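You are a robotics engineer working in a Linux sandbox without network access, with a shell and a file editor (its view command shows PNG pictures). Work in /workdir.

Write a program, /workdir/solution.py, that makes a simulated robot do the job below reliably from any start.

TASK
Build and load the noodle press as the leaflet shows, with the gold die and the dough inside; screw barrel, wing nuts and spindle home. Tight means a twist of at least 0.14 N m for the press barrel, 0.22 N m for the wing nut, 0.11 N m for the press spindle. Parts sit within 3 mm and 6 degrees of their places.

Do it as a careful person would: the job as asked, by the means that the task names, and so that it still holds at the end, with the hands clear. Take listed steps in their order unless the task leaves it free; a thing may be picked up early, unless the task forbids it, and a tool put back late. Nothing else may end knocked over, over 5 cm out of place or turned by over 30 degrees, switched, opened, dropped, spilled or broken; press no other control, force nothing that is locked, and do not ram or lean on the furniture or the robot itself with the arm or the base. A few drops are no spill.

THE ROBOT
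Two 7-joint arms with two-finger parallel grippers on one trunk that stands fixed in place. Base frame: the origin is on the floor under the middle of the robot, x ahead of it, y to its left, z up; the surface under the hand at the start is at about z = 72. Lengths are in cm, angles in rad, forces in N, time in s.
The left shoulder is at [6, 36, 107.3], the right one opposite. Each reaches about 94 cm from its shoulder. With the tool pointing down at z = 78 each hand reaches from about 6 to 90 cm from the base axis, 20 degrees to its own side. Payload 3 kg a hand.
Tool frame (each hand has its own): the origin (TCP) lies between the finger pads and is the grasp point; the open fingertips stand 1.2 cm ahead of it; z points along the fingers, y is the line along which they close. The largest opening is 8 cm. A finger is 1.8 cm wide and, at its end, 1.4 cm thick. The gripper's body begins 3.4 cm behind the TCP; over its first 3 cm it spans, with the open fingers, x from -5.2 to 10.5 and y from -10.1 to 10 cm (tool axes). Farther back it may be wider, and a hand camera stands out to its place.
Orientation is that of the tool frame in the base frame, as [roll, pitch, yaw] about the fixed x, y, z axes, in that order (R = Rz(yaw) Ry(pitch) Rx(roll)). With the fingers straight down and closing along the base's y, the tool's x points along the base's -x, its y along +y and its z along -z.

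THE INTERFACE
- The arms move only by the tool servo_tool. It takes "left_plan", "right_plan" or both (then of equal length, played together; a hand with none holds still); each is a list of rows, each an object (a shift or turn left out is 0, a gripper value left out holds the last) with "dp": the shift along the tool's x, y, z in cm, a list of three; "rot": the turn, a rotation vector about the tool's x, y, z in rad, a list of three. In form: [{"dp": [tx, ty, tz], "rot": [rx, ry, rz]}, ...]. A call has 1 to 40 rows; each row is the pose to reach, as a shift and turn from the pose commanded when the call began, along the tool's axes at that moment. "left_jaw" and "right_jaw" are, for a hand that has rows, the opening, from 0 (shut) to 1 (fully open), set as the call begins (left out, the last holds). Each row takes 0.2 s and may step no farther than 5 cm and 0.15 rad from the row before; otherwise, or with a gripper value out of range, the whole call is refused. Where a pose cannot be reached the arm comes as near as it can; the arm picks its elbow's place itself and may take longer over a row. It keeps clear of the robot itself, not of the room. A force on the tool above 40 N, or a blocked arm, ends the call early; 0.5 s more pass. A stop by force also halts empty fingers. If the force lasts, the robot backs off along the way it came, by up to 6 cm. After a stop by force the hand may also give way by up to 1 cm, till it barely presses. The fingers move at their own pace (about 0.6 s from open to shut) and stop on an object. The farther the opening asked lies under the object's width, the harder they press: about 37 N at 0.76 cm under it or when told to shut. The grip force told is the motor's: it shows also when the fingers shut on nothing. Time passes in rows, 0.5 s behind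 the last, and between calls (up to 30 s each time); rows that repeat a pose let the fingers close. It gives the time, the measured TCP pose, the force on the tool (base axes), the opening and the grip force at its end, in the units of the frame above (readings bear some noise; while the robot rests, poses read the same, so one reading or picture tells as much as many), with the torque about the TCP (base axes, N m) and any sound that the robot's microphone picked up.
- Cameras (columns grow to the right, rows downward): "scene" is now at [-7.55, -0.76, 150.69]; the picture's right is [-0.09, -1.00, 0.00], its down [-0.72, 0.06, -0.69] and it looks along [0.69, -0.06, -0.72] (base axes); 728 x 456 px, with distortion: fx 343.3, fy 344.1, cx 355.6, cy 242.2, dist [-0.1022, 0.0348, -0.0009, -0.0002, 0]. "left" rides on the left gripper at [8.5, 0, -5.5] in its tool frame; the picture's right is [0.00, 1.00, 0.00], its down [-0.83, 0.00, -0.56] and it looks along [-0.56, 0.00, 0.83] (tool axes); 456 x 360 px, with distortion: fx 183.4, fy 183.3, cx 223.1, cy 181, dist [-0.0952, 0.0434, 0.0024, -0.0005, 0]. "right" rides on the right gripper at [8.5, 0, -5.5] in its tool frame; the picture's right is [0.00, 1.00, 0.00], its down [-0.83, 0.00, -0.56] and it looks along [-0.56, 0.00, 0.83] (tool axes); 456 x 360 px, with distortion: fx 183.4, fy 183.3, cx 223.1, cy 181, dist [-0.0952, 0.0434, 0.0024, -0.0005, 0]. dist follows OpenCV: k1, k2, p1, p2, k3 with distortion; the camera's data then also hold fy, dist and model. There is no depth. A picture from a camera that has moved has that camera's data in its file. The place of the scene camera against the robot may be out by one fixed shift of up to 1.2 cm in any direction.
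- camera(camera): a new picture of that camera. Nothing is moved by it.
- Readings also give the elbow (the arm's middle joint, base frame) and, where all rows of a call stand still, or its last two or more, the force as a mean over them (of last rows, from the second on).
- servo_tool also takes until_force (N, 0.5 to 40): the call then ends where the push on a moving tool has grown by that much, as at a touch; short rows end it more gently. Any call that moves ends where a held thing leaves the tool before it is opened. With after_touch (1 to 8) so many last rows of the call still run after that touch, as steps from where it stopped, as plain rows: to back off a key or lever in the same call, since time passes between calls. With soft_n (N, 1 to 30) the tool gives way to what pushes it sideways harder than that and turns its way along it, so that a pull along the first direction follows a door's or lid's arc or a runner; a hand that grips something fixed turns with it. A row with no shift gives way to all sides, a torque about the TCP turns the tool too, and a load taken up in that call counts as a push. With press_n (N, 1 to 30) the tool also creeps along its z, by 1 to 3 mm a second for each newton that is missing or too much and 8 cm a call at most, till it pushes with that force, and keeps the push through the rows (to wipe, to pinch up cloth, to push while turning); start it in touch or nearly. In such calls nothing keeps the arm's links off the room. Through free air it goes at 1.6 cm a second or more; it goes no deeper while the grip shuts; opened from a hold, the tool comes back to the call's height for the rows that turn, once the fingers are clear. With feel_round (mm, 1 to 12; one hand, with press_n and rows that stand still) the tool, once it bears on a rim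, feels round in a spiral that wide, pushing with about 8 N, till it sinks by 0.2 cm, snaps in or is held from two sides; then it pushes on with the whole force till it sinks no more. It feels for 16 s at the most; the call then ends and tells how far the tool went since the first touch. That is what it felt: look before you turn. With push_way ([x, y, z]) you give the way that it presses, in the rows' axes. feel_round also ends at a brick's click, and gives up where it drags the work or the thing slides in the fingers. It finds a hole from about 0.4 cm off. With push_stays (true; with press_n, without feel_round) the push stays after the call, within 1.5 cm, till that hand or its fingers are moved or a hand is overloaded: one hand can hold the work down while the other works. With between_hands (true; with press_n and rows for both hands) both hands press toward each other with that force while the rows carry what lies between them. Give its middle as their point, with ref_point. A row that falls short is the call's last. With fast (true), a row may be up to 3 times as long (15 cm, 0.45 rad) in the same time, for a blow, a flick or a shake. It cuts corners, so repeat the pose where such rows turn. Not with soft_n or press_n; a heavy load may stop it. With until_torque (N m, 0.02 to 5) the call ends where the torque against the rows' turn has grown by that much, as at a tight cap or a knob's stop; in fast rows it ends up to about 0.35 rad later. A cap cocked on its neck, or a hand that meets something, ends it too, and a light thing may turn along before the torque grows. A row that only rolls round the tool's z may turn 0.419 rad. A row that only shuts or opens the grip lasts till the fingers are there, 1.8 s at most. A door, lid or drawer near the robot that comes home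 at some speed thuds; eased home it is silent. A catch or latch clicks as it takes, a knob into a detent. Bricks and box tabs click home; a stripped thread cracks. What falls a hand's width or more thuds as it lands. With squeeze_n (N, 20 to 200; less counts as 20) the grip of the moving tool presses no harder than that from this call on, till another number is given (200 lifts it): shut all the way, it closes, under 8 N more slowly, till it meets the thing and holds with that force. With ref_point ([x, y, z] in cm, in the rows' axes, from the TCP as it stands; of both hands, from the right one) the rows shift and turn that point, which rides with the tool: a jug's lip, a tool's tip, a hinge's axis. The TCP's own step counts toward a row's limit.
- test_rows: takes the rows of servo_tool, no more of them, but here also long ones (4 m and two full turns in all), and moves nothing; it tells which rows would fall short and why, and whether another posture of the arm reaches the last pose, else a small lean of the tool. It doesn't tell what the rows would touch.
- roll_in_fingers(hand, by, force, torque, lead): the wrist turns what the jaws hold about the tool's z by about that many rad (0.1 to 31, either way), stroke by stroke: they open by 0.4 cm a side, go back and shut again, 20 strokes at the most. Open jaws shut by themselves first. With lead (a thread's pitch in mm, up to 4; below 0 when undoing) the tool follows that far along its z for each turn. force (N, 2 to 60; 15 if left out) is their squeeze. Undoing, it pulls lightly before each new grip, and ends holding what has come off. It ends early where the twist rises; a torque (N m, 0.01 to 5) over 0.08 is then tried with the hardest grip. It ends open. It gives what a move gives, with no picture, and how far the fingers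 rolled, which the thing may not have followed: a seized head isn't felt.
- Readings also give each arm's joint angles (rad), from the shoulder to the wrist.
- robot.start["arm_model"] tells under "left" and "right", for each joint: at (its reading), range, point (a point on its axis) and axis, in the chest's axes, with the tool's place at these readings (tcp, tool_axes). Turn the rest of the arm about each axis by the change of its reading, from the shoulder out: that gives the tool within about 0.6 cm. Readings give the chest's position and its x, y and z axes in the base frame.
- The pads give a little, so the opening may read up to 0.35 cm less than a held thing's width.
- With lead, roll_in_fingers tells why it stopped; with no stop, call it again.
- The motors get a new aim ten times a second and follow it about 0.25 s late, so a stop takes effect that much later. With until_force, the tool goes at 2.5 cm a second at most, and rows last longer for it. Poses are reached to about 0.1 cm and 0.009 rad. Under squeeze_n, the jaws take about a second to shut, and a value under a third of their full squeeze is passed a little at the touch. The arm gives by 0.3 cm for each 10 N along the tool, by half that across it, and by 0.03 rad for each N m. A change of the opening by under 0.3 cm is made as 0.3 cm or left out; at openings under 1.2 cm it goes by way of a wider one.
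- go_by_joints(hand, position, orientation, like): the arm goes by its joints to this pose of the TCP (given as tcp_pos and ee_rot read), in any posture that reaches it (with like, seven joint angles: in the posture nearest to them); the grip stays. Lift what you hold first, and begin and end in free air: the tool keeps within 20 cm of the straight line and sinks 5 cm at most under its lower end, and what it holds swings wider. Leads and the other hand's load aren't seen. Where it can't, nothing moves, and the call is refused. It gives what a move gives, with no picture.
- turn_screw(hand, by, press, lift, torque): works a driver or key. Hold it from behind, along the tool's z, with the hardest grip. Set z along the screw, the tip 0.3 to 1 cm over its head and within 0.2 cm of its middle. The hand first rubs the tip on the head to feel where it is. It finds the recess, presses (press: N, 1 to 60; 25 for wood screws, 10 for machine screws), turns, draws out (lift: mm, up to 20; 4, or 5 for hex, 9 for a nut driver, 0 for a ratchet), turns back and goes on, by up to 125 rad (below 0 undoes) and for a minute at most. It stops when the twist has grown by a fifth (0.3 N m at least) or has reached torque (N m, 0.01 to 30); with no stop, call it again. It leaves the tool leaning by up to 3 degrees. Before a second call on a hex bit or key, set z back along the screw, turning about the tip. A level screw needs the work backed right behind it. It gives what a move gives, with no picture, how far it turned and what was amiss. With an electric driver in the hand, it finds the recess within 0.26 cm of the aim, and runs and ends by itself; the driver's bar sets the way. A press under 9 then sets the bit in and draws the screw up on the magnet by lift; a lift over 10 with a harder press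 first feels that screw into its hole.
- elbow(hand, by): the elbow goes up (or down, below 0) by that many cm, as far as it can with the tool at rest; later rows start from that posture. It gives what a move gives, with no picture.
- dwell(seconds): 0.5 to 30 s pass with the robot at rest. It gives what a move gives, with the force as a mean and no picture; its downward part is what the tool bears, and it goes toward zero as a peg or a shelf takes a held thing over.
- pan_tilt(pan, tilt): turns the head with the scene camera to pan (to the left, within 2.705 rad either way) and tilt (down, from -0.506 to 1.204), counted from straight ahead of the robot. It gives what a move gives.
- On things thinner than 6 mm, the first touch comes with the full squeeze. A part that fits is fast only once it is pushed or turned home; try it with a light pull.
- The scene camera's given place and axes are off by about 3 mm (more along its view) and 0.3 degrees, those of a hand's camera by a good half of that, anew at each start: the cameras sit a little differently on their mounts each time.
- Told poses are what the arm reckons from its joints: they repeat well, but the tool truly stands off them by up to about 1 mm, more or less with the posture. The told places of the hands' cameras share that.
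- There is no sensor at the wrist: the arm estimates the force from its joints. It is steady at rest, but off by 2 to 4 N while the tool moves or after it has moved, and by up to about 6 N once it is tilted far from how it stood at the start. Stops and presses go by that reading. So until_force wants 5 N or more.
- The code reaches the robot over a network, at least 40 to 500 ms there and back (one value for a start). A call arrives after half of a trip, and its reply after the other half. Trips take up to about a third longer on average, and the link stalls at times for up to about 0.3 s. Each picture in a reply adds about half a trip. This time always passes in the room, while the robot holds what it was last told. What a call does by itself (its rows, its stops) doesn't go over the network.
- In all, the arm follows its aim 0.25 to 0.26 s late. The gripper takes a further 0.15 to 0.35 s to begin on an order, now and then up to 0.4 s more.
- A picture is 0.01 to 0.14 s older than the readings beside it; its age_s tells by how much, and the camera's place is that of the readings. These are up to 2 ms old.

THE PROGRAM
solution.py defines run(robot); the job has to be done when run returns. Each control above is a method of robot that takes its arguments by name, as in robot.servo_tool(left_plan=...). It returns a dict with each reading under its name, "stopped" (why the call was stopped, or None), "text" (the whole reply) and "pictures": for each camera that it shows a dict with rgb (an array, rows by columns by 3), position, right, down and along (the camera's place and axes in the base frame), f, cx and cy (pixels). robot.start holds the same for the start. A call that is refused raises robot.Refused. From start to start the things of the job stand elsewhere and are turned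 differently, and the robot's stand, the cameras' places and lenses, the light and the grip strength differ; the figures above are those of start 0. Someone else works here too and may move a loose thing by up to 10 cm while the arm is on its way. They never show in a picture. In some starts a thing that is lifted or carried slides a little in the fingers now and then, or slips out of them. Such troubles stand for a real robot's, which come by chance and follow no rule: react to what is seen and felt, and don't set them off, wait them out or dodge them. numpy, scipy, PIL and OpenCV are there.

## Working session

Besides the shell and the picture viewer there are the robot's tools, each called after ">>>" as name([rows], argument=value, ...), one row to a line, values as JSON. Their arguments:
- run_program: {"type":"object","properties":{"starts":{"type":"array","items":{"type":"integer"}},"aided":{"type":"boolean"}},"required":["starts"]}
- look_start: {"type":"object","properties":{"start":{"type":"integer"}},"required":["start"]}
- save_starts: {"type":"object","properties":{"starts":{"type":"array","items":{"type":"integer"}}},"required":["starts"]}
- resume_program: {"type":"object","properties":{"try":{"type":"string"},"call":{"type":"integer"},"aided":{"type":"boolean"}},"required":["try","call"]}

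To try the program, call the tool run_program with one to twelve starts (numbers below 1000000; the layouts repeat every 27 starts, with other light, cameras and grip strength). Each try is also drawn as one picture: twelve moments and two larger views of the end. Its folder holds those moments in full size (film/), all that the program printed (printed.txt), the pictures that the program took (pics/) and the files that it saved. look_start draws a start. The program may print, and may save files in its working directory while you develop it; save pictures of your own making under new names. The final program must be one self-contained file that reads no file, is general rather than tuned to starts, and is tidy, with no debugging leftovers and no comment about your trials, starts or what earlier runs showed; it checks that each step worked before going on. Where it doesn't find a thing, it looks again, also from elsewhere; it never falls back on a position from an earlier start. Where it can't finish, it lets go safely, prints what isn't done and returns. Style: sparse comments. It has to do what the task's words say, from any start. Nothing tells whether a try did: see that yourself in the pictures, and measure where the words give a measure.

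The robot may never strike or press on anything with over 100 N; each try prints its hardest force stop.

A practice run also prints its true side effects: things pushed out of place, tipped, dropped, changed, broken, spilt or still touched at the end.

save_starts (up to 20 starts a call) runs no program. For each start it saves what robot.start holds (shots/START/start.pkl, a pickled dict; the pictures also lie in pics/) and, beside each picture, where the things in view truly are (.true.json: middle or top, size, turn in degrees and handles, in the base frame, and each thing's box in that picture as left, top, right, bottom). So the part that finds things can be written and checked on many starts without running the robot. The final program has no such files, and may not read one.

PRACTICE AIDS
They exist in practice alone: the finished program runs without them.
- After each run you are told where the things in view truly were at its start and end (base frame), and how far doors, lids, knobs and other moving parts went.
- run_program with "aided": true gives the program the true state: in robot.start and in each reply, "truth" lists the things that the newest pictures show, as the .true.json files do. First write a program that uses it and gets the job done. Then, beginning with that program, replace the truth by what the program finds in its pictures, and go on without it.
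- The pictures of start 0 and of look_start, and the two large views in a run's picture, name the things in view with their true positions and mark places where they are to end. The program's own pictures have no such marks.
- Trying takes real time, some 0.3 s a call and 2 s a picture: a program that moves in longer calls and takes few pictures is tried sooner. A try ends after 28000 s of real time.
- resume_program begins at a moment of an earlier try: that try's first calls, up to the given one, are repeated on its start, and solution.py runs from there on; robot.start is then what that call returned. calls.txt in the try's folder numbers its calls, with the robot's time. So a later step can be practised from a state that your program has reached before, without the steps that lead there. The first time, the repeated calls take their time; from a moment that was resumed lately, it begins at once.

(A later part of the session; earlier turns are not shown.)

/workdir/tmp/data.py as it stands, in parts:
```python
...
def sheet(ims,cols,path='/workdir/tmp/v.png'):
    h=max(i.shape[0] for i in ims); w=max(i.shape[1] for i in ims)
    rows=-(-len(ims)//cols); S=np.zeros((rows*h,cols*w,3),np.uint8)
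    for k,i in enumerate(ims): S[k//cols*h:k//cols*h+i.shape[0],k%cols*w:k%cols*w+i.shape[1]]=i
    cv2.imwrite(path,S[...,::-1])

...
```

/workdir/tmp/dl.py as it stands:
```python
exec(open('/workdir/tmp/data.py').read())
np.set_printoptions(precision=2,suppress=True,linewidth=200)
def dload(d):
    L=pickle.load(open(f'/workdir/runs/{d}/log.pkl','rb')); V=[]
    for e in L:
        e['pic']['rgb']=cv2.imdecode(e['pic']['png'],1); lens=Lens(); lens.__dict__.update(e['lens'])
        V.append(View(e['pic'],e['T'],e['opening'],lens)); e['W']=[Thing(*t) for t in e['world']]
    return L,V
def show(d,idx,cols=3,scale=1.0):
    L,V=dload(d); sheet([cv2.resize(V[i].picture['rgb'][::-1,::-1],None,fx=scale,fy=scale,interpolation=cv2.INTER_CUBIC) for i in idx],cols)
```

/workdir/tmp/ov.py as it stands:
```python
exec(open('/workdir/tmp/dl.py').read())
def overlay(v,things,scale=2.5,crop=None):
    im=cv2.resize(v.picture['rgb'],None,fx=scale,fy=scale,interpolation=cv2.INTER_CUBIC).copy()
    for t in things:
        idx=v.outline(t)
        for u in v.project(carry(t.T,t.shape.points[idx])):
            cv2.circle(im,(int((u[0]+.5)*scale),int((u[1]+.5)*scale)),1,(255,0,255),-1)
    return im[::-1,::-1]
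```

```bash
cd /workdir; F='grep -v -E "out of reach| elbow | stroke | more | (again|survey) [^ns]"'; sed -n '1,/== cup/p' runs/039_start21/log.txt | eval $F | cut -c1-200; echo; sed -n '1,/== cup/p' runs/039_start4/log.txt | eval $F | cut -c1-200; echo;  grep -E "nut|^!!" runs/039_start10/log.txt | eval $F | cut -c1-170 | head -60
```

```text
  24 #18 v7 survey spindle 0.48 [82.6  -7.24 74.59] t91 ERR [-4.6  -0.14  0.09] t90 y-88
  24 #18 v7 survey nut 0.77 [ 62.69 -15.11  73.38] t88 ERR [ 0.09 -0.01 -0.02] t90 y97
  24 #18 v7 survey nut 0.76 [64.35  7.77 73.39] t92 ERR [ 0.05 -0.03 -0.01] t90 y-1
  57 #20 v8 look cup 0.99 [ 79.28 -18.38  74.4 ] t0 ERR [-0.02  0.02  0.  ] t0
  60 #22 v9 look cup 0.90 [ 79.26 -18.38  74.4 ] t0 ERR [-0.04  0.02  0.  ] t0
  60 #22 v9 both cup 0.94 [ 79.27 -18.38  74.4 ] t0 ERR [-0.03  0.02  0.  ] t0
  60 #22 v9 move cup 1.29 [ 79.27 -18.38  74.4 ] t0 right hold((0, 0, 0), 5.5, 'seat') [ 76.14 -23.37  75.45]
  70 #25 v9 grip cup 5.62 18.70 [-0.03 -0.09 -0.13]
  92 #33 v10 stand stand 0.66 [77.52 -3.08 72.58] t0 y-90.0 ERR [ 0.02 -0.08] t0 y-90 252.02
 106 #39 v10 shift stand 1.26 [-3.7, 9.7, 3.2] [0.21 0.49 0.28] [-1.97 -3.94  0.  ]
 116 #45 v12 stand stand 0.64 [77.17 -6.03 72.58] t0 y-79.1 ERR [ 0.07 -0.03] t0 y-79 695.26
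 132 #48 v13 stand stand 0.71 [77.18 -5.99 72.61] t0 y-79.1 ERR [0.08 0.01] t0 y-79 282.63
 146 #55 v13 shift stand 1.30 [-2.5, -10.6, -0.7] [ 0.18 -0.6   0.72] [-2.02 -1.04  0.  ]
 154 #61 v15 stand stand 0.24 [75.71 -6.86 72.57] t0 y-83.7 ERR [-0.09  1.24] t0 y-84 706.60
 160 #64 v16 look spindle 0.47 [82.55 -7.19 75.32] t102 ERR [-4.65 -0.09  0.82] t90 y-88
 165 #67 v17 look spindle 0.55 [82.68 -7.2  74.53] t90 ERR [-4.52 -0.1   0.03] t90 y-88
 165 #67 v17 both spindle 0.47 [82.53 -7.25 75.45] t105 ERR [-4.67 -0.15  0.95] t90 y-88
 165 #67 v17 move spindle 13.52 [82.53 -7.25 75.45] t105 right hold((0, 0, 0.3), 1.0, '') [ 63.43 -26.32  75.88]
 178 #71 v17 grip spindle 0.00 26.80 [-0.05  0.06 -0.02]
!! preparation: the fingers did not close on the spindle as planned
 186 #75 v18 look spindle 0.71 [87.28 -7.17 74.53] t90 ERR [ 0.08 -0.07  0.03] t90 y-88
 193 #77 v19 stand stand 0.28 [75.82 -7.18 72.61] t0 y-84.4 ERR [0.02 0.92] t0 y-84 247.09
 205 #83 v19 shift stand 1.30 [-2.7, -9.2, -1.9] [ 0.2  -0.24  0.58] [-0.04 -1.68  0.  ]
   > stop: stopped in row 8 (right hand): the force on the tool passed its limit at 40 N (the readings are from after the stop); the commanded pose is now the measured one
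!! preparation: the arm was stopped: stopped in row 8 (right hand): the force on the tool passed its limit at 40 N (the readings are from after the stop); the commanded pose is now the measured one
 219 #91 v21 look spindle 0.56 [87.49 -7.04 74.69] t87 ERR [0.29 0.06 0.19] t90 y-88
 223 #93 v22 look spindle 0.67 [87.49 -7.04 74.53] t86 ERR [0.29 0.06 0.03] t90 y-88
 223 #93 v22 both spindle 0.59 [87.45 -7.05 74.53] t88 ERR [0.25 0.05 0.03] t90 y-88
 223 #93 v22 move spindle 11.39 [87.45 -7.05 74.53] t88 right hold((0, 0, 0.3), 1.0, '') [64.17 -0.09 75.24]
 232 #96 v22 grip spindle 1.08 34.30 [-0.06 -0.05 -0.02]
 248 #103 v23 stand stand 0.43 [75.52 -9.66 72.64] t0 y-82.4 ERR [0.12 0.54] t0 y-82 211.96
 261 #109 v23 shift stand 1.30 [1.2, 7.5, -3.7] [0.09 0.74 1.06] [0.51 2.83 0.  ]
 269 #115 v25 stand stand 0.70 [76.16 -6.44 72.62] t0 y-81.8 ERR [ 0.06 -0.04] t0 y-82 747.10
== cup at call 115

  17 #18 v7 survey spindle 0.53 [61.7  -8.77 74.53] t90 ERR [-0.1  -0.07  0.03] t90 y-58
  17 #18 v7 survey nut 0.76 [ 59.88 -16.22  73.46] t93 ERR [-0.02 -0.12  0.06] t90 y-155
  17 #18 v7 survey nut 0.67 [87.28 -4.27 73.39] t92 ERR [-0.02 -0.07 -0.01] t90 y174
  50 #20 v8 stand stand 0.68 [77.48 -7.92 72.63] t0 y-90.0 ERR [-0.02  0.08] t0 y-90 216.39
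  62 #26 v8 shift stand 1.26 [-5.2, 2.9, 8.8] [ 0.04  0.25 -0.08] [-0.05 -4.14  0.  ]
  70 #33 v10 stand stand 0.67 [ 76.8  -11.77  72.6 ] t0 y-95.1 ERR [-0.1   0.03] t0 y-95 704.55
  75 #35 v11 look barrel 0.89 [ 89.02 -11.6   75.57] t11 ERR [0.02 0.   0.17] t12
  77 #37 v12 look barrel 0.80 [ 88.99 -11.6   75.5 ] t12 ERR [-0.01  0.    0.1 ] t12
  77 #37 v12 both barrel 0.84 [ 89.   -11.59  75.48] t12 ERR [-0.    0.01  0.08] t12
  77 #37 v12 move barrel 19.00 [ 89.   -11.59  75.48] t12 right hold((0, 0, 0), 4.0, 'seat') [ 67.88 -25.82  77.7 ]
  91 #42 v12 grip barrel 4.05 35.70 [-0.03 -0.    0.04]
 114 #50 v13 stand stand 0.69 [ 76.87 -11.72  72.62] t0 y-95.0 ERR [-0.03  0.08] t0 y-95 211.67
 126 #56 v13 shift stand 1.29 [0.5, 1.4, -10.8] [0.11 0.41 0.64] [-2.06  3.95  0.  ]
 132 #62 v15 stand stand 0.69 [75.76 -6.93 72.61] t0 y-87.8 ERR [-0.04  0.07] t0 y-88 695.00
 137 #64 v16 look nut 0.90 [87.61 -4.15 73.42] t90 ERR [-0.09  0.05  0.02] t90 y174
 139 #66 v17 look nut 0.94 [87.69 -4.14 73.42] t90 ERR [-0.01  0.06  0.02] t90 y174
 139 #66 v17 both nut 0.91 [87.67 -4.14 73.42] t90 ERR [-0.03  0.06  0.02] t90 y174
 139 #66 v17 move nut 29.40 [87.67 -4.14 73.42] t90 right hold((0, 0, -0.25), 1.56, '') [60.18  5.92 74.2 ]
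   > stop: stopped in row 7 (right hand): the arm was blocked (hand on something outside); the commanded pose is now the measured one
   > stop: stopped in row 5 (right hand): the arm was blocked; the commanded pose is now the measured one
   > stop: stopped in row 6 (right hand): the arm was blocked (hand on something outside); the commanded pose is now the measured one
!! preparation: the fingers did not get down beside the nut
 171 #73 v18 look spindle 0.67 [61.75 -8.74 74.53] t90 ERR [-0.05 -0.04  0.03] t90 y-58
 173 #75 v19 look spindle 0.74 [61.78 -8.71 74.53] t90 ERR [-0.02 -0.01  0.03] t90 y-58
 173 #75 v19 both spindle 0.70 [61.77 -8.73 74.53] t90 ERR [-0.03 -0.03  0.03] t90 y-58
 173 #75 v19 move spindle 2.45 [61.77 -8.73 74.53] t90 right hold((0, 0, 0.3), 1.0, '') [ 62.82 -32.94  75.24]
 180 #78 v19 grip spindle 1.02 35.90 [-0.01 -0.01 -0.02]
 195 #86 v20 look bridge 1.00 [81.97 13.46 74.52] t0 y-90.1 ERR [-0.03 -0.04 -0.08] t0 y-90
 198 #88 v21 look bridge 1.03 [81.98 13.42 74.55] t0 y-90.1 ERR [-0.02 -0.08 -0.05] t0 y-90
 198 #88 v21 both bridge 1.02 [81.97 13.45 74.56] t0 y-90.1 ERR [-0.03 -0.05 -0.04] t0 y-90
 198 #88 v21 move bridge 14.60 [81.97 13.45 74.56] t0 y-90.1 left hold((0, 0, 0), 5.8, '') [ 63.02 -12.42  74.05]
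 208 #91 v21 grip bridge 5.78 35.60 [-0.09  0.02  0.02]
 232 #100 v22 stand stand 0.66 [75.84 -6.97 72.61] t0 y-87.5 ERR [-0.06  0.03] t0 y-88 238.04
 243 #107 v22 shift stand 1.26 [-2.2, -5.1, -6.3] [ 0.21 -0.33  0.64] [-0.11  1.04  0.  ]
 250 #113 v24 stand stand 0.21 [75.88 -6.2  72.55] t0 y-86.5 ERR [-0.12  0.7 ] t0 y-86 709.96
 254 #115 v25 look nut 0.89 [87.67 -4.19 73.42] t90 ERR [-0.03  0.01  0.02] t90 y174
 257 #117 v26 look nut 0.95 [87.71 -4.19 73.42] t90 ERR [0.01 0.01 0.02] t90 y174
 257 #117 v26 both nut 0.92 [87.7  -4.19 73.42] t90 ERR [-0.    0.01  0.02] t90 y174
 257 #117 v26 move nut 27.94 [87.7  -4.19 73.42] t90 right hold((0, 0, -0.25), 1.56, '') [66.95 20.69 74.21]
   > stop: stopped in row 8 (right hand): the arm was blocked (hand on something outside); the commanded pose is now the measured one
   > stop: stopped in row 4 (right hand): the arm was blocked; the commanded pose is now the measured one
   > stop: stopped in row 6 (right hand): the arm was blocked (hand on something outside); the commanded pose is now the measured one
!! preparation: the fingers did not get down beside the nut
 273 #124 v27 look nut 0.88 [87.69 -4.13 73.42] t90 ERR [-0.01  0.07  0.02] t90 y174
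 275 #126 v28 look nut 0.93 [87.72 -4.2  73.42] t90 ERR [0.02 0.   0.02] t90 y174
 275 #126 v28 both nut 0.90 [87.71 -4.18 73.42] t90 ERR [0.01 0.02 0.02] t90 y174
 275 #126 v28 move nut 35.50 [87.71 -4.18 73.42] t90 right hold((0, 0, -0.25), 1.56, '') [66.95 20.69 74.21]
   > stop: stopped in row 1 (right hand): the arm was blocked (hand on something outside); the commanded pose is now the measured one
 283 #129 v28 grip nut 1.05 35.80 [-0.    0.07  0.11]
== cup at call 134

  20 #18 v7 survey nut 0.79 [64.34  5.59 73.34] t89 ERR [-0.06 -0.11 -0.06] t90 y82
  20 #18 v7 survey nut 0.53 [ 87.74 -16.25  73.31] t126 ERR [ 23.34 -21.95  -0.09] t90 y82
!! preparation: there is no way to take the nut
!! preparation: there is no way to take the nut
!! preparation: there is no way to take the nut
 134 #38 v15 again nut 0.80 [64.35  5.6  73.33] t88 ERR [-0.05 -0.1  -0.07] t90 y82
 134 #38 v15 again nut 0.54 [ 87.84 -16.29  73.3 ] t123 ERR [ 23.44 -21.99  -0.1 ] t90 y82
!! preparation: there is no way to take the nut
!! preparation: there is no way to take the nut
 217 #57 v23 again nut 0.79 [64.35  5.59 73.32] t88 ERR [-0.05 -0.11 -0.08] t90 y82
 217 #57 v23 again nut 0.57 [ 87.76 -16.3   73.31] t126 ERR [ 23.36 -22.    -0.09] t90 y82
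!! preparation: there is no way to take the nut
!! preparation: there is no way to take the nut
!! barrel: the fingers did not close on the barrel as planned
== nut at call 261
 684 #264 v61 look nut 0.87 [64.28  5.38 73.42] t90 ERR [-0.12 -0.02  0.02] t90 y82
 686 #266 v62 look nut 0.79 [64.33  5.41 73.42] t90 ERR [-0.07  0.01  0.02] t90 y82
 686 #266 v62 both nut 0.82 [64.32  5.4  73.42] t90 ERR [-0.08 -0.    0.02] t90 y82
 686 #266 v62 move nut 7.92 [64.32  5.4  73.42] t90 right hold((0, 0, 0.75), 3.7, 'tip up') [62.4  10.12 73.92]
 694 #269 v62 grip nut 3.62 26.10 [ 0.04 -0.02 -0.04]
 711 #277 v63 look nut 0.86 [61.64 10.06 73.42] t90 ERR [-0.06 -0.04  0.02] t90 y97
 714 #279 v64 look nut 0.89 [61.67 10.04 73.42] t90 ERR [-0.03 -0.06  0.02] t90 y97
 714 #279 v64 both nut 0.87 [61.66 10.04 73.42] t90 ERR [-0.04 -0.06  0.02] t90 y97
 714 #279 v64 move nut 16.62 [61.66 10.04 73.42] t90 left hold((0, 0, 0.75), 3.7, 'tip up') [64.99  4.1  74.76]
 722 #282 v64 grip nut 3.62 25.60 [-0.03 -0.01 -0.02]
 737 #290 v65 look nut 0.80 [65.14  4.11 73.65] t0 ERR [-0.06  0.01  0.05] t0 y118
 739 #292 v66 look nut 0.76 [65.17  4.12 73.65] t0 ERR [-0.03  0.02  0.05] t0 y118
 739 #292 v66 both nut 0.78 [65.16  4.12 73.65] t0 ERR [-0.04  0.02  0.05] t0 y118
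 739 #292 v66 move nut 0.00 [65.16  4.12 73.65] t0 left hold((0, 0, 0), 3.8, 'seat') False
 747 #295 v66 grip nut 3.74 26.00 [ 0.01  0.02 -0.  ]
 751 #298 v67 held nut 0.69 [77.85  3.66 94.02] t1 ERR [-0.05 -0.04  0.02] t0 y168 37.60 [-0.02  0.01 -0.1 ] 0.79
 755 #300 v67 lower nut 0.90 [77.98  3.86 91.35] t0 [-1.1, 1.0, 1.7]
 759 #301 v67 sweep nut 1.43 -3.82
 848 #331 v68 seated nut 0.56 [78.    3.85 90.59] t1 ERR [ 0.1  -0.05  0.19] t0 y54 [ 0.07 -0.02  0.14]
== nut at call 331
!! nut: there is no way to take the nut
== nut at call 332
!! nut: there is no way to take the nut
== nut at call 333
!! nut: there is no way to take the nut
 884 #352 v76 again nut 0.45 [ 87.82 -18.02  73.3 ] t123 ERR [  9.92 -21.92 -17.1 ] t0 y54
 884 #352 v76 survey nut 0.43 [ 58.98 -36.48  72.7 ] t123 ERR [-0.12 -0.18  0.  ] t123 y-34
 907 #357 v78 closely nut 0.01 [92.01 36.87 72.82] t90 ERR [ 14.11  32.97 -17.58] t0 y54
 914 #361 v80 closely nut 0.08 [75.29 38.52 72.82] t90 ERR [ -2.61  34.62 -17.58] t0 y54
 923 #366 v82 closely nut 0.58 [ 58.97 -36.35  72.7 ] t123 ERR [-0.13 -0.05  0.  ] t123 y-34
== nut at call 366
 927 #368 v83 look nut 0.69 [ 58.96 -36.39  72.7 ] t123 ERR [-0.14 -0.09  0.  ] t123 y-34
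 930 #370 v84 look nut 0.70 [ 58.98 -36.36  72.7 ] t123 ERR [-0.12 -0.06  0.  ] t123 y-34
 930 #370 v84 both nut 0.69 [ 58.98 -36.38  72.7 ] t123 ERR [-0.12 -0.08  0.  ] t123 y-34
 930 #370 v84 move nut 9.61 [ 58.98 -36.38  72.7 ] t123 right hold((0, 0, 0.75), 3.7, 'tip up') [ 61.66 -32.23  74.27]
 939 #373 v84 grip nut 3.72 25.70 [-0.1  -0.01  0.04]
 955 #381 v85 look nut 0.89 [ 61.9  -31.9   73.42] t90 ERR [-0.1   0.    0.02] t90 y11
 958 #383 v86 look nut 0.93 [ 61.93 -31.9   73.42] t90 ERR [-0.07  0.    0.02] t90 y11
 958 #383 v86 both nut 0.91 [ 61.92 -31.9   73.42] t90 ERR [-0.08  0.    0.02] t90 y11
 958 #383 v86 move nut 13.58 [ 61.92 -31.9   73.42] t90 right hold((0, 0, 0.75), 3.7, 'tip up') [ 66.33 -21.67  74.75]
 966 #386 v86 grip nut 3.62 25.60 [0.03 0.08 0.04]
 982 #394 v87 look nut 0.74 [ 66.65 -21.8   73.65] t0 ERR [-0.05 -0.    0.05] t0 y48
 984 #396 v88 look nut 0.72 [ 66.61 -21.76  73.65] t0 ERR [-0.09  0.04  0.05] t0 y48
 984 #396 v88 both nut 0.71 [ 66.62 -21.77  73.65] t0 ERR [-0.08  0.03  0.05] t0 y48
 984 #396 v88 move nut 0.00 [ 66.62 -21.77  73.65] t0 right hold((0, 0, 0), 3.8, 'seat') False
```

```bash
cd /workdir; grep -E "yoke|stop" runs/036_start8/log.txt | cut -c1-190 | head -50; grep -n "twists" src_036/40_planning.py; python3 - <<'E'
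exec(open('tmp/ov.py').read())
L,V=dload('039_start8')
sheet([overlay(V[i],[t for t in L[i]['W'] if t.kind in('yoke','board','leaflet')],1.4) for i in (1,2,48,49)],2)
E
```

```text
  25 #18 v7 survey yoke 1.00 [89.68 13.77 72.71] t8 y-95.7 ERR [-0.02  0.07 -0.19] t8 y84
 156 #52 v18 again yoke 1.00 [89.69 13.79 72.68] t8 y-95.6 ERR [-0.01  0.09 -0.22] t8 y84
== yoke at call 201
 513 #205 v47 look yoke 1.08 [89.81 13.55 73.06] t0 y-96.0 ERR [ 0.11 -0.25  0.16] t8 y84
 517 #207 v48 look yoke 1.01 [89.81 13.54 73.05] t0 y-96.1 ERR [ 0.11 -0.26  0.15] t8 y84
 517 #207 v48 both yoke 1.05 [89.81 13.54 73.05] t0 y-96.1 ERR [ 0.11 -0.26  0.15] t8 y84
 517 #207 v48 move yoke 27.93 [89.81 13.54 73.05] t0 y-96.1 left hold((-2.5, 0, 0), 3.0, 'seat') [63.6  16.12 74.36]
 531 #211 v48 grip yoke 0.00 21.30 [ 0.12 -0.    0.54]
!! yoke: the fingers did not close on the yoke as planned
== yoke at call 213
 538 #215 v49 look yoke 1.09 [90.67 13.38 72.63] t0 y-82.4 ERR [-0.03 -0.22  0.03] t0 y98
 542 #217 v50 look yoke 1.11 [90.69 13.39 72.67] t0 y-82.3 ERR [-0.01 -0.21  0.07] t0 y98
 542 #217 v50 both yoke 1.10 [90.68 13.39 72.65] t0 y-82.3 ERR [-0.02 -0.21  0.05] t0 y98
 542 #217 v50 move yoke 30.90 [90.68 13.39 72.65] t0 y-82.3 left hold((-5, 0, 0), 3.0, '') [64.25 18.53 74.76]
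   > stop: stopped in row 2 (left hand): the force on the tool passed its limit at 40 N (the readings are from after the stop); the commanded pose is now the measured one
 555 #221 v50 grip yoke 0.00 15.60 [0.31 0.3  0.57]
!! yoke: the fingers did not close on the yoke as planned
== yoke at call 223
 561 #225 v51 look yoke 1.07 [89.44 12.8  72.59] t0 y-90.1 ERR [-0.06 -0.2  -0.01] t0 y90
 565 #227 v52 look yoke 1.08 [89.43 12.83 72.66] t0 y-90.2 ERR [-0.07 -0.17  0.06] t0 y90
 565 #227 v52 both yoke 1.08 [89.43 12.82 72.65] t0 y-90.1 ERR [-0.07 -0.18  0.05] t0 y90
 565 #227 v52 move yoke 31.72 [89.43 12.82 72.65] t0 y-90.1 left hold((-5, 0, 0), 3.0, '') [64.25 18.53 74.76]
 579 #231 v52 grip yoke 0.00 21.30 [0.18 0.08 0.53]
!! yoke: the fingers did not close on the yoke as planned
 609 #250 v60 again yoke 1.04 [89.56 12.67 72.37] t0 y-89.9 ERR [ 0.06  0.07 -0.23] t0 y90
== yoke at call 250
 634 #253 v61 look yoke 1.07 [89.4  12.44 72.62] t0 y-90.1 ERR [-0.1  -0.16  0.02] t0 y90
 637 #255 v62 look yoke 1.08 [89.45 12.43 72.63] t0 y-90.1 ERR [-0.05 -0.17  0.03] t0 y90
 637 #255 v62 both yoke 1.07 [89.43 12.43 72.62] t0 y-90.1 ERR [-0.07 -0.17  0.02] t0 y90
 637 #255 v62 move yoke 31.63 [89.43 12.43 72.62] t0 y-90.1 left hold((-5, 0, 0), 3.0, '') [62.95 17.25 74.79]
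   > stop: stopped in row 1 (left hand): the force on the tool passed its limit at 40 N (the readings are from after the stop); the commanded pose is now the measured one
 651 #259 v62 grip yoke 0.00 21.10 [0.16 0.14 0.52]
!! yoke: the fingers did not close on the yoke as planned
== yoke at call 261
 657 #263 v63 look yoke 1.06 [89.4  11.74 72.6 ] t0 y-90.2 ERR [-0.1  -0.16  0.  ] t0 y90
 661 #265 v64 look yoke 1.07 [89.41 11.74 72.64] t0 y-90.1 ERR [-0.09 -0.16  0.04] t0 y90
 661 #265 v64 both yoke 1.07 [89.41 11.74 72.64] t0 y-90.1 ERR [-0.09 -0.16  0.04] t0 y90
 661 #265 v64 move yoke 31.54 [89.41 11.74 72.64] t0 y-90.1 left hold((-5, 0, 0), 3.0, '') [62.95 17.25 74.77]
 675 #269 v64 grip yoke 0.00 21.00 [0.2  0.18 0.51]
!! yoke: the fingers did not close on the yoke as planned
 709 #288 v72 again yoke 1.05 [89.54 11.6  72.38] t0 y-89.7 ERR [ 0.04 -0.   -0.22] t0 y90
== yoke at call 288
 736 #291 v73 look yoke 1.06 [89.41 11.4  72.66] t0 y-90.0 ERR [-0.09 -0.2   0.06] t0 y90
 739 #293 v74 look yoke 1.08 [89.42 11.41 72.65] t0 y-89.9 ERR [-0.08 -0.19  0.05] t0 y90
 739 #293 v74 both yoke 1.07 [89.42 11.4  72.64] t0 y-89.9 ERR [-0.08 -0.2   0.04] t0 y90
 739 #293 v74 move yoke 31.54 [89.42 11.4  72.64] t0 y-89.9 left hold((-5, 0, 0), 3.0, '') [62.95 17.25 74.77]
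 753 #297 v74 grip yoke 0.00 20.60 [ 0.18 -0.08  0.51]
!! yoke: the fingers did not close on the yoke as planned
== yoke at call 299
 760 #301 v75 look yoke 1.08 [89.73 11.29 72.58] t0 y-91.4 ERR [-0.07 -0.21 -0.02] t0 y89
86:def grasp_poses(part, hold, pitches, turn_step, twists=(0,), backs=(0,)):
91:        closings, twists = unit(across(level(np.arange(0, 2 * np.pi - 0.01, turn_step)), upward)), (0,)
95:    index, twist, pitch, back = (a.ravel() for a in np.meshgrid(range(len(closings)), twists, pitches, backs))
110:        twists = np.radians(np.arange(-45, 46, 3)) if fine and part.kind in ('nut', 'spindle', 'yoke') else (0,)
111:        T, twist, pitch, back = grasp_poses(part, hold, pitches, np.radians(3 if fine else 15), twists,
```

View /workdir/tmp/v.png

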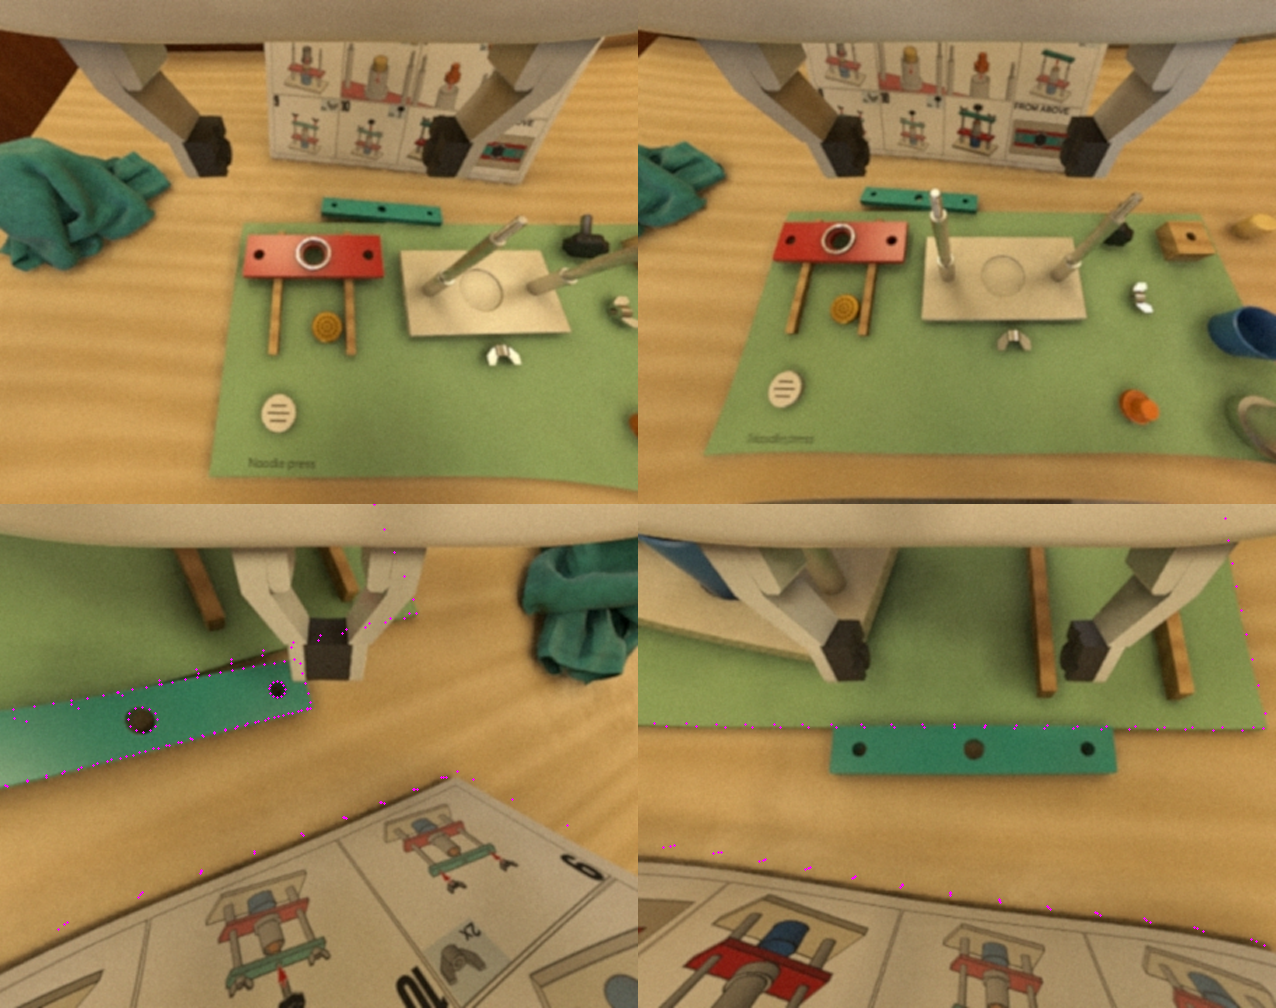

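```bash
cd /workdir; wc -l src/*.py; cat src/10_geometry.py src/20_shapes.py src/30_body.py
```

```text
   91 src/10_geometry.py
  147 src/20_shapes.py
   53 src/30_body.py
  366 src/40_planning.py
  175 src/50_view.py
  176 src/55_find.py
  221 src/60_hand.py
  208 src/70_cell.py
  312 src/75_handling.py
  238 src/80_steps.py
 1987 total
"""Builds and loads the noodle press. Lengths in cm, angles in rad, poses as 4 x 4 matrices in the base frame."""
import itertools
from collections import namedtuple
from functools import cached_property

import cv2
import numpy as np
from scipy.spatial.transform import Rotation

X, Y, Z = np.eye(3)
DOWN = np.diag([-1.0, 1.0, -1.0])
TABLE = 72.0


class Trouble(Exception):
    """A step did not work this time."""


# ---------------------------------------------------------------- geometry

def turn(vector):
    vector = np.asarray(vector, float)
    return Rotation.from_rotvec(vector.reshape(-1, 3)).as_matrix().reshape(vector.shape[:-1] + (3, 3))


def rotvec(R):
    return Rotation.from_matrix(R[..., :3, :3]).as_rotvec()


def pose(p=(0, 0, 0), R=np.eye(3)):
    p, R = np.asarray(p, float), np.asarray(R, float)
    T = np.zeros(np.broadcast_shapes(p.shape[:-1], R.shape[:-2]) + (4, 4))
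    T[..., :3, :3], T[..., :3, 3], T[..., 3, 3] = R, p, 1
    return T


def inv(T):
    return np.linalg.inv(T)


def carry(T, points):
    return points @ np.swapaxes(T[..., :3, :3], -1, -2) + T[..., None, :3, 3]


def shifted(T, by):
    return pose(T[..., :3, 3] + by, T[..., :3, :3])


def spin(angle):
    return pose(R=turn(np.multiply.outer(angle, Z)))


def dot(a, b):
    return np.sum(a * b, -1)


def norm(v):
    return np.linalg.norm(v, axis=-1)


def unit(v):
    return v / np.maximum(norm(v), 1e-9)[..., None]


def across(v, axis):
    return v - dot(v, axis)[..., None] * axis


def level(angle):
    return np.stack([np.cos(angle), np.sin(angle), np.zeros_like(angle, float)], -1)


def wrap(angle, period=2 * np.pi):
    return (angle + period / 2) % period - period / 2


def swing(a, b):
    """Rotation vector of the shortest turn from direction a to direction b."""
    axis = np.cross(a, b)
    axis = np.where(norm(axis)[..., None] > 1e-6, axis, np.cross(a, [0.6, 0.8, 0]))
    return unit(axis) * np.arccos(np.clip(dot(a, b), -1, 1))[..., None]


def heading(T):
    return np.arctan2(T[..., 1, 0], T[..., 0, 0])


def tool(p, yaw, lean=(0, 0, 0)):
    return pose(p, turn(lean) @ turn(np.multiply.outer(yaw, Z)) @ DOWN)


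# ---------------------------------------------------------------- shapes of the kit

class Solid:
    """A convex prism along its frame's z; a round one may taper."""

    def __init__(self, outline, z0, z1, frame=pose(), taper=1.0, is_round=False):
        outline = np.asarray(outline, float)
        low = np.c_[outline * taper, np.full(len(outline), z0)]
        high = np.c_[outline, np.full(len(outline), z1)]
        sides = unit(np.cross(np.roll(high, -1, 0) - high, high - low))
        edges = []
        for i in range(len(outline)):
            j = (i + 1) % len(outline)
            edges += [(high[i], high[j], sides[i], Z, True), (low[i], low[j], sides[i], -Z, True),
                      (low[j], high[j], sides[i], sides[j], not is_round)]
        self.edges = [(*carry(frame, np.array(e[:2])), frame[:3, :3] @ e[2], frame[:3, :3] @ e[3], e[4]) for e in edges]
        self.normals = np.vstack([sides, Z, -Z]) @ frame[:3, :3].T
        self.offsets = dot(self.normals, carry(frame, np.vstack([high, high[0], low[0]])))
        self.corners = carry(frame, np.vstack([low, high]))
        lo, hi = high.min(0) - [0, 0, z1 - z0], high.max(0)
        self.to_local, self.half, self.is_round = inv(frame @ pose((lo + hi) / 2)), (hi - lo) / 2, is_round

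    def inside(self, count):
        middle = self.corners.mean(0)
        rim = (self.corners + np.multiply.outer([0, 0.25, 0.5, 0.75], np.roll(self.corners, 1, 0) - self.corners)).reshape(-1, 3)
        return middle + 0.7 * (rim[::1 + len(rim) // count] - middle)

    def distance(self, points):
        q = np.abs(carry(self.to_local, points))
        q = np.c_[np.hypot(q[:, 0], q[:, 1]), q[:, 2]] - self.half[1:] if self.is_round else q - self.half
        return norm(np.maximum(q, 0)) + np.minimum(q.max(1), 0)

    def hides(self, points, eye, grown):
        gap = points @ self.normals.T - self.offsets - grown
        rate = (eye - points) @ self.normals.T
        t = -gap / np.where(np.abs(rate) < 1e-9, 1e-9, rate)
        return np.where(rate < -1e-9, t, 0).max(1).clip(0) < np.where(rate < -1e-9, 1, t).min(1)


def ring(r, n=24):
    return r * level(np.arange(n) * 2 * np.pi / n)[:, :2]


def disc(r, z0, z1, x=0.0, r0=None):
    return Solid(ring(r * 1.005), z0, z1, pose([x, 0, 0]), (r0 or r) / r, True)


def slab(sx, sy, z0, z1, x=0.0, y=0.0):
    return Solid(np.array([[1, 1], [-1, 1], [-1, -1], [1, -1]]) * [sx / 2, sy / 2], z0, z1, pose([x, y, 0]))


def mouth(r, z, x=0.0, facing=1):
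    """The edge of a hole in a flat face."""
    points = np.c_[ring(r * 1.015, 12) + [x, 0], np.full(12, z)]
    return [(a, b, facing * Z, facing * Z, True) for a, b in zip(points, np.roll(points, -1, 0))]


class Shape:
    def __init__(self, solids, mouths=(), spacing=0.4, tinted=1):
        self.solids = solids
        rows = []
        for a, b, n1, n2, sharp in sum([s.edges for s in solids] + list(mouths), []):
            count = max(1, round(norm(b - a) / spacing))
            for k in range(count):
                rows.append([*(a + (b - a) * (k + 0.5) / count), *unit(b - a), *n1, *n2, sharp, norm(b - a) / count])
        rows = np.array(rows)
        self.points, self.tangents, self.faces1, self.faces2 = (rows[:, i:i + 3] for i in (0, 3, 6, 9))
        self.sharp, self.lengths = rows[:, 12] > 0, rows[:, 13]
        self.corners = np.vstack([s.corners for s in solids])
        self.radius = norm(self.corners).max()
        self.core = np.vstack([solid.inside(33 // tinted) for solid in solids[:tinted]])
        chosen, gap = [], np.full(len(rows), 9.0)
        while gap.max() > 1.0:
            chosen.append(self.points[gap.argmax()])
            gap = np.minimum(gap, norm(self.points - chosen[-1]))
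        self.hull = np.array(chosen)


def wing(side):
    outline = np.array([(0.7, 0.2), (1.1, 0.3), (1.9, 1.1), (1.9, 2.1), (1.2, 2.1), (0.7, 1.2)]) - [0, 1.05]
    return Solid(outline, -0.17, 0.17, spin(np.pi * (side < 0)) @ pose(R=turn(X * np.pi / 2)))


def holes(r, z0, z1, xs=(0,)):
    return [mouth(r, z, x, facing) for x in xs for z, facing in ((z0, -1), (z1, 1))]


POST = 7.0
SHAPES = {
    'board': Shape([slab(63.9, 29.9, -0.6, 0)], spacing=2),
    'rails': Shape([slab(0.96, 15.9, 0, 1.2, x) for x in (-4.5, 4.5)], spacing=1),
    'block': Shape([slab(5, 5, 0, 2.75)], [mouth(0.69, 2.75)]),
    'leaflet': Shape([slab(44, 19.3, 0, 0.5, y=9.3),
                      Solid([(22, 30), (-22, 30), (-22, 0), (22, 0)], -0.3, 0.4, pose(R=turn(X * 1.1)))], spacing=3),
    'stand': Shape([slab(19.92, 10.92, 0, 1.2)]
                   + [disc(r, z0, z1, x) for x in (-POST, POST)
                      for r, z0, z1 in ((0.93, 1.2, 6.55), (0.64, 6.55, 15.55), (0.36, 15.55, 18.25))],
                   [mouth(2.87, 1.2)], spacing=0.6),
    'cup': Shape([disc(2.86, -1.85, 1.75, r0=2.5)], [mouth(2.58, 1.75)]),
    'bridge': Shape([slab(17.56, 5.78, -0.8, 0.15), disc(2.16, 0.15, 0.75)],
                    [mouth(1.85, 0.75), *holes(0.71, -0.8, 0.15, (-POST, POST))], spacing=0.6),
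    'die': Shape([disc(1.76, -0.5, 0.42)]),
    'ribbon die': Shape([disc(1.76, -0.5, 0.42)]),
    'barrel': Shape([disc(2.65, -2.9, -1.65), disc(2.04, -1.65, 2.87)], [mouth(1.77, 2.87), mouth(2.2, -2.9, facing=-1)], tinted=2),
    'dough': Shape([disc(1.43, -1.55, 1.4)]),
    'piston': Shape([disc(1.6, -1.45, -0.5), disc(0.87, -0.5, 1.38)]),
    'yoke': Shape([slab(17.54, 2.97, -0.6, 0.55)], holes(0.46, -0.6, 0.55, (-POST, POST)) + holes(0.63, -0.6, 0.55), spacing=0.6),
    'nut': Shape([disc(0.8, -1.05, 0.06), wing(1), wing(-1)], holes(0.4, -1.05, 0.06), spacing=0.3, tinted=3),
    'spindle': Shape([Solid(ring(2.24, 6)[:, ::-1] * [-1, 1], 1.58, 3.1), disc(0.52, -3.1, 1.58)]),
    'elbow room': Shape([disc(6, -2, 2)], spacing=3),
    'pads': Shape([slab(1.73, 0.92, -0.47, 1.04, y=y) for y in (-4.46, 4.46)], spacing=0.2),
    'finger': Shape([slab(1.8, 1.45, -0.5, 1.1, y=0.68),
                     Solid([(1.4, 0.1), (0.9, -0.4), (2.1, -3.5), (3.7, -3.5), (3.0, -1.5)], -0.95, 0.95, pose(R=np.array([Y, Z, X]).T))]),
}


class Thing:
    def __init__(self, kind, T):
        self.kind, self.shape, self.T = kind, SHAPES[kind], T
        self.tried_grasps = []

    @property
    def p(self):
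        return self.T[:3, 3]

    @property
    def up(self):
        """The vertical in the thing's own axes."""
        return self.T[2, :3]


def clearance(balls, things):
    """The least gap between each set of balls (x, y, z, r) and the things."""
    flat = balls.reshape(-1, 4)
    gaps = np.full(len(flat), 3.0)
    for thing in things:
        corners = carry(thing.T, thing.shape.corners)
        near = np.flatnonzero(flat[:, 2] - flat[:, 3] < corners[:, 2].max() + 3)
        outside = np.maximum(corners.min(0) - flat[near, :3], flat[near, :3] - corners.max(0)).max(1)
        near = near[outside < flat[near, 3] + 3]
        if len(near):
            local = carry(inv(thing.T), flat[near, :3])
            for solid in thing.shape.solids:
                gaps[near] = np.minimum(gaps[near], solid.distance(local) - flat[near, 3])
    return gaps.reshape(balls.shape[:-1]).min(-1)


# ---------------------------------------------------------------- the arm's reach and bulk

SIDES = {'right': 1, 'left': -1}
UPPER_ARM, FOREARM, WRIST_OFFSET, WRIST_BACK = 32.66, 39.28, 8.8, 20.7
ROLL_RANGE = (-3.45, 1.9)
TIP = 1.25
PALM = np.array([(0, y, z, r) for y in np.linspace(-8.3, 8.3, 9) for z, r in ((-5.3, 2.0), (-8.0, 2.3))]
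                + [(x, y, -4.3, 0.9) for x in (-1, 1) for y in (-9.2, 9.2)]
                + [(-3.7, 0, -6, 2), (9.4, 0, -6.2, 1.9), (3.5, 0, -8.8, 1), (5.3, 0, -8, 1), (7.1, 0, -7.2, 1)]
                + [(0, 0, z, 4.6) for z in (-13, -16.5, -20.5, -25)] + [(0, y, -12.7, 2.6) for y in (-6.5, 6.5)])
FINGER = np.array([(x, y, z, 0.45) for x in (-0.45, 0.45) for y in (0.45, 0.95) for z in (0.8, 0.0)]
                  + [(0, 1.1, -1.2, 0.95), (0, 1.6, -2.5, 1.05)])
TIPS = np.array([(x, y, TIP, 0) for x in (-0.9, 0.9) for y in (0, 1.4)])


def paired(balls, opening):
    """Both fingers' balls at each opening."""
    one = balls + np.multiply.outer(np.asarray(opening) / 2, [0, 1, 0, 0])[..., None, :]
    return np.concatenate([one, one * [1, -1, 1, 1]], -2)


def placed(T, balls):
    centres = carry(T, balls[..., :3])
    return np.concatenate([centres, np.broadcast_to(balls[..., 3:], centres.shape[:-1] + (1,))], -1)


def posture(hand, T):
    """For tool poses: the reach to spare, the last joint's angle and the balls of wrist and forearm."""
    side = SIDES[hand]
    shoulder = np.array([6, -36 * side, 107.3])
    x, z = T[..., :3, 0], T[..., :3, 2]
    joint = T[..., :3, 3] - WRIST_BACK * z
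    back = unit(across(shoulder - joint, z))
    for settled in (False, True):
        wrist = joint + WRIST_OFFSET * back
        span, line = norm(wrist - shoulder), unit(wrist - shoulder)
        bend = np.arccos(np.clip((span ** 2 + FOREARM ** 2 - UPPER_ARM ** 2) / (2 * span * FOREARM), -1, 1)) + 0.21
        forearm = np.cos(bend)[..., None] * line - np.sin(bend)[..., None] * unit(across(Z, line))
        if not settled:
            back = -unit(across(forearm + line, z))
    in_plane = np.hypot(dot(line, back), dot(line, z))
    pitch = np.arctan2(-dot(line, back), dot(line, z)) - np.arccos(np.clip(np.cos(bend) / in_plane, -1, 1))
    roll = wrap(side * np.arctan2(dot(np.cross(back, x), z), dot(back, x)) + 0.785) - 0.785
    spare = np.minimum.reduce([UPPER_ARM + FOREARM - 0.15 - span, 10 * (pitch + 0.45),
                               10 * (roll - ROLL_RANGE[0]), 10 * (ROLL_RANGE[1] - roll)])
    inner = side * np.cross(z, back)
    links = [(wrist - b * back + i * inner - f * forearm, r) for b, i, f, r in (
        (4.4, 0, 0, 5.0), (0, 0, 0, 5.4), (0, 4, 0, 5.6), (0, 8, 0, 5.2), (0, 8.5, 6, 3.6), (0, 8.5, 11, 3.4),
        (0, 6, 17, 4.4), (0, 0, 23, 6.2), (0, 0, 31, 6.2))]
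    balls = np.stack([np.concatenate([c, np.full(c.shape[:-1] + (1,), r)], -1) for c, r in links], -2)
    return spare, roll, balls
```

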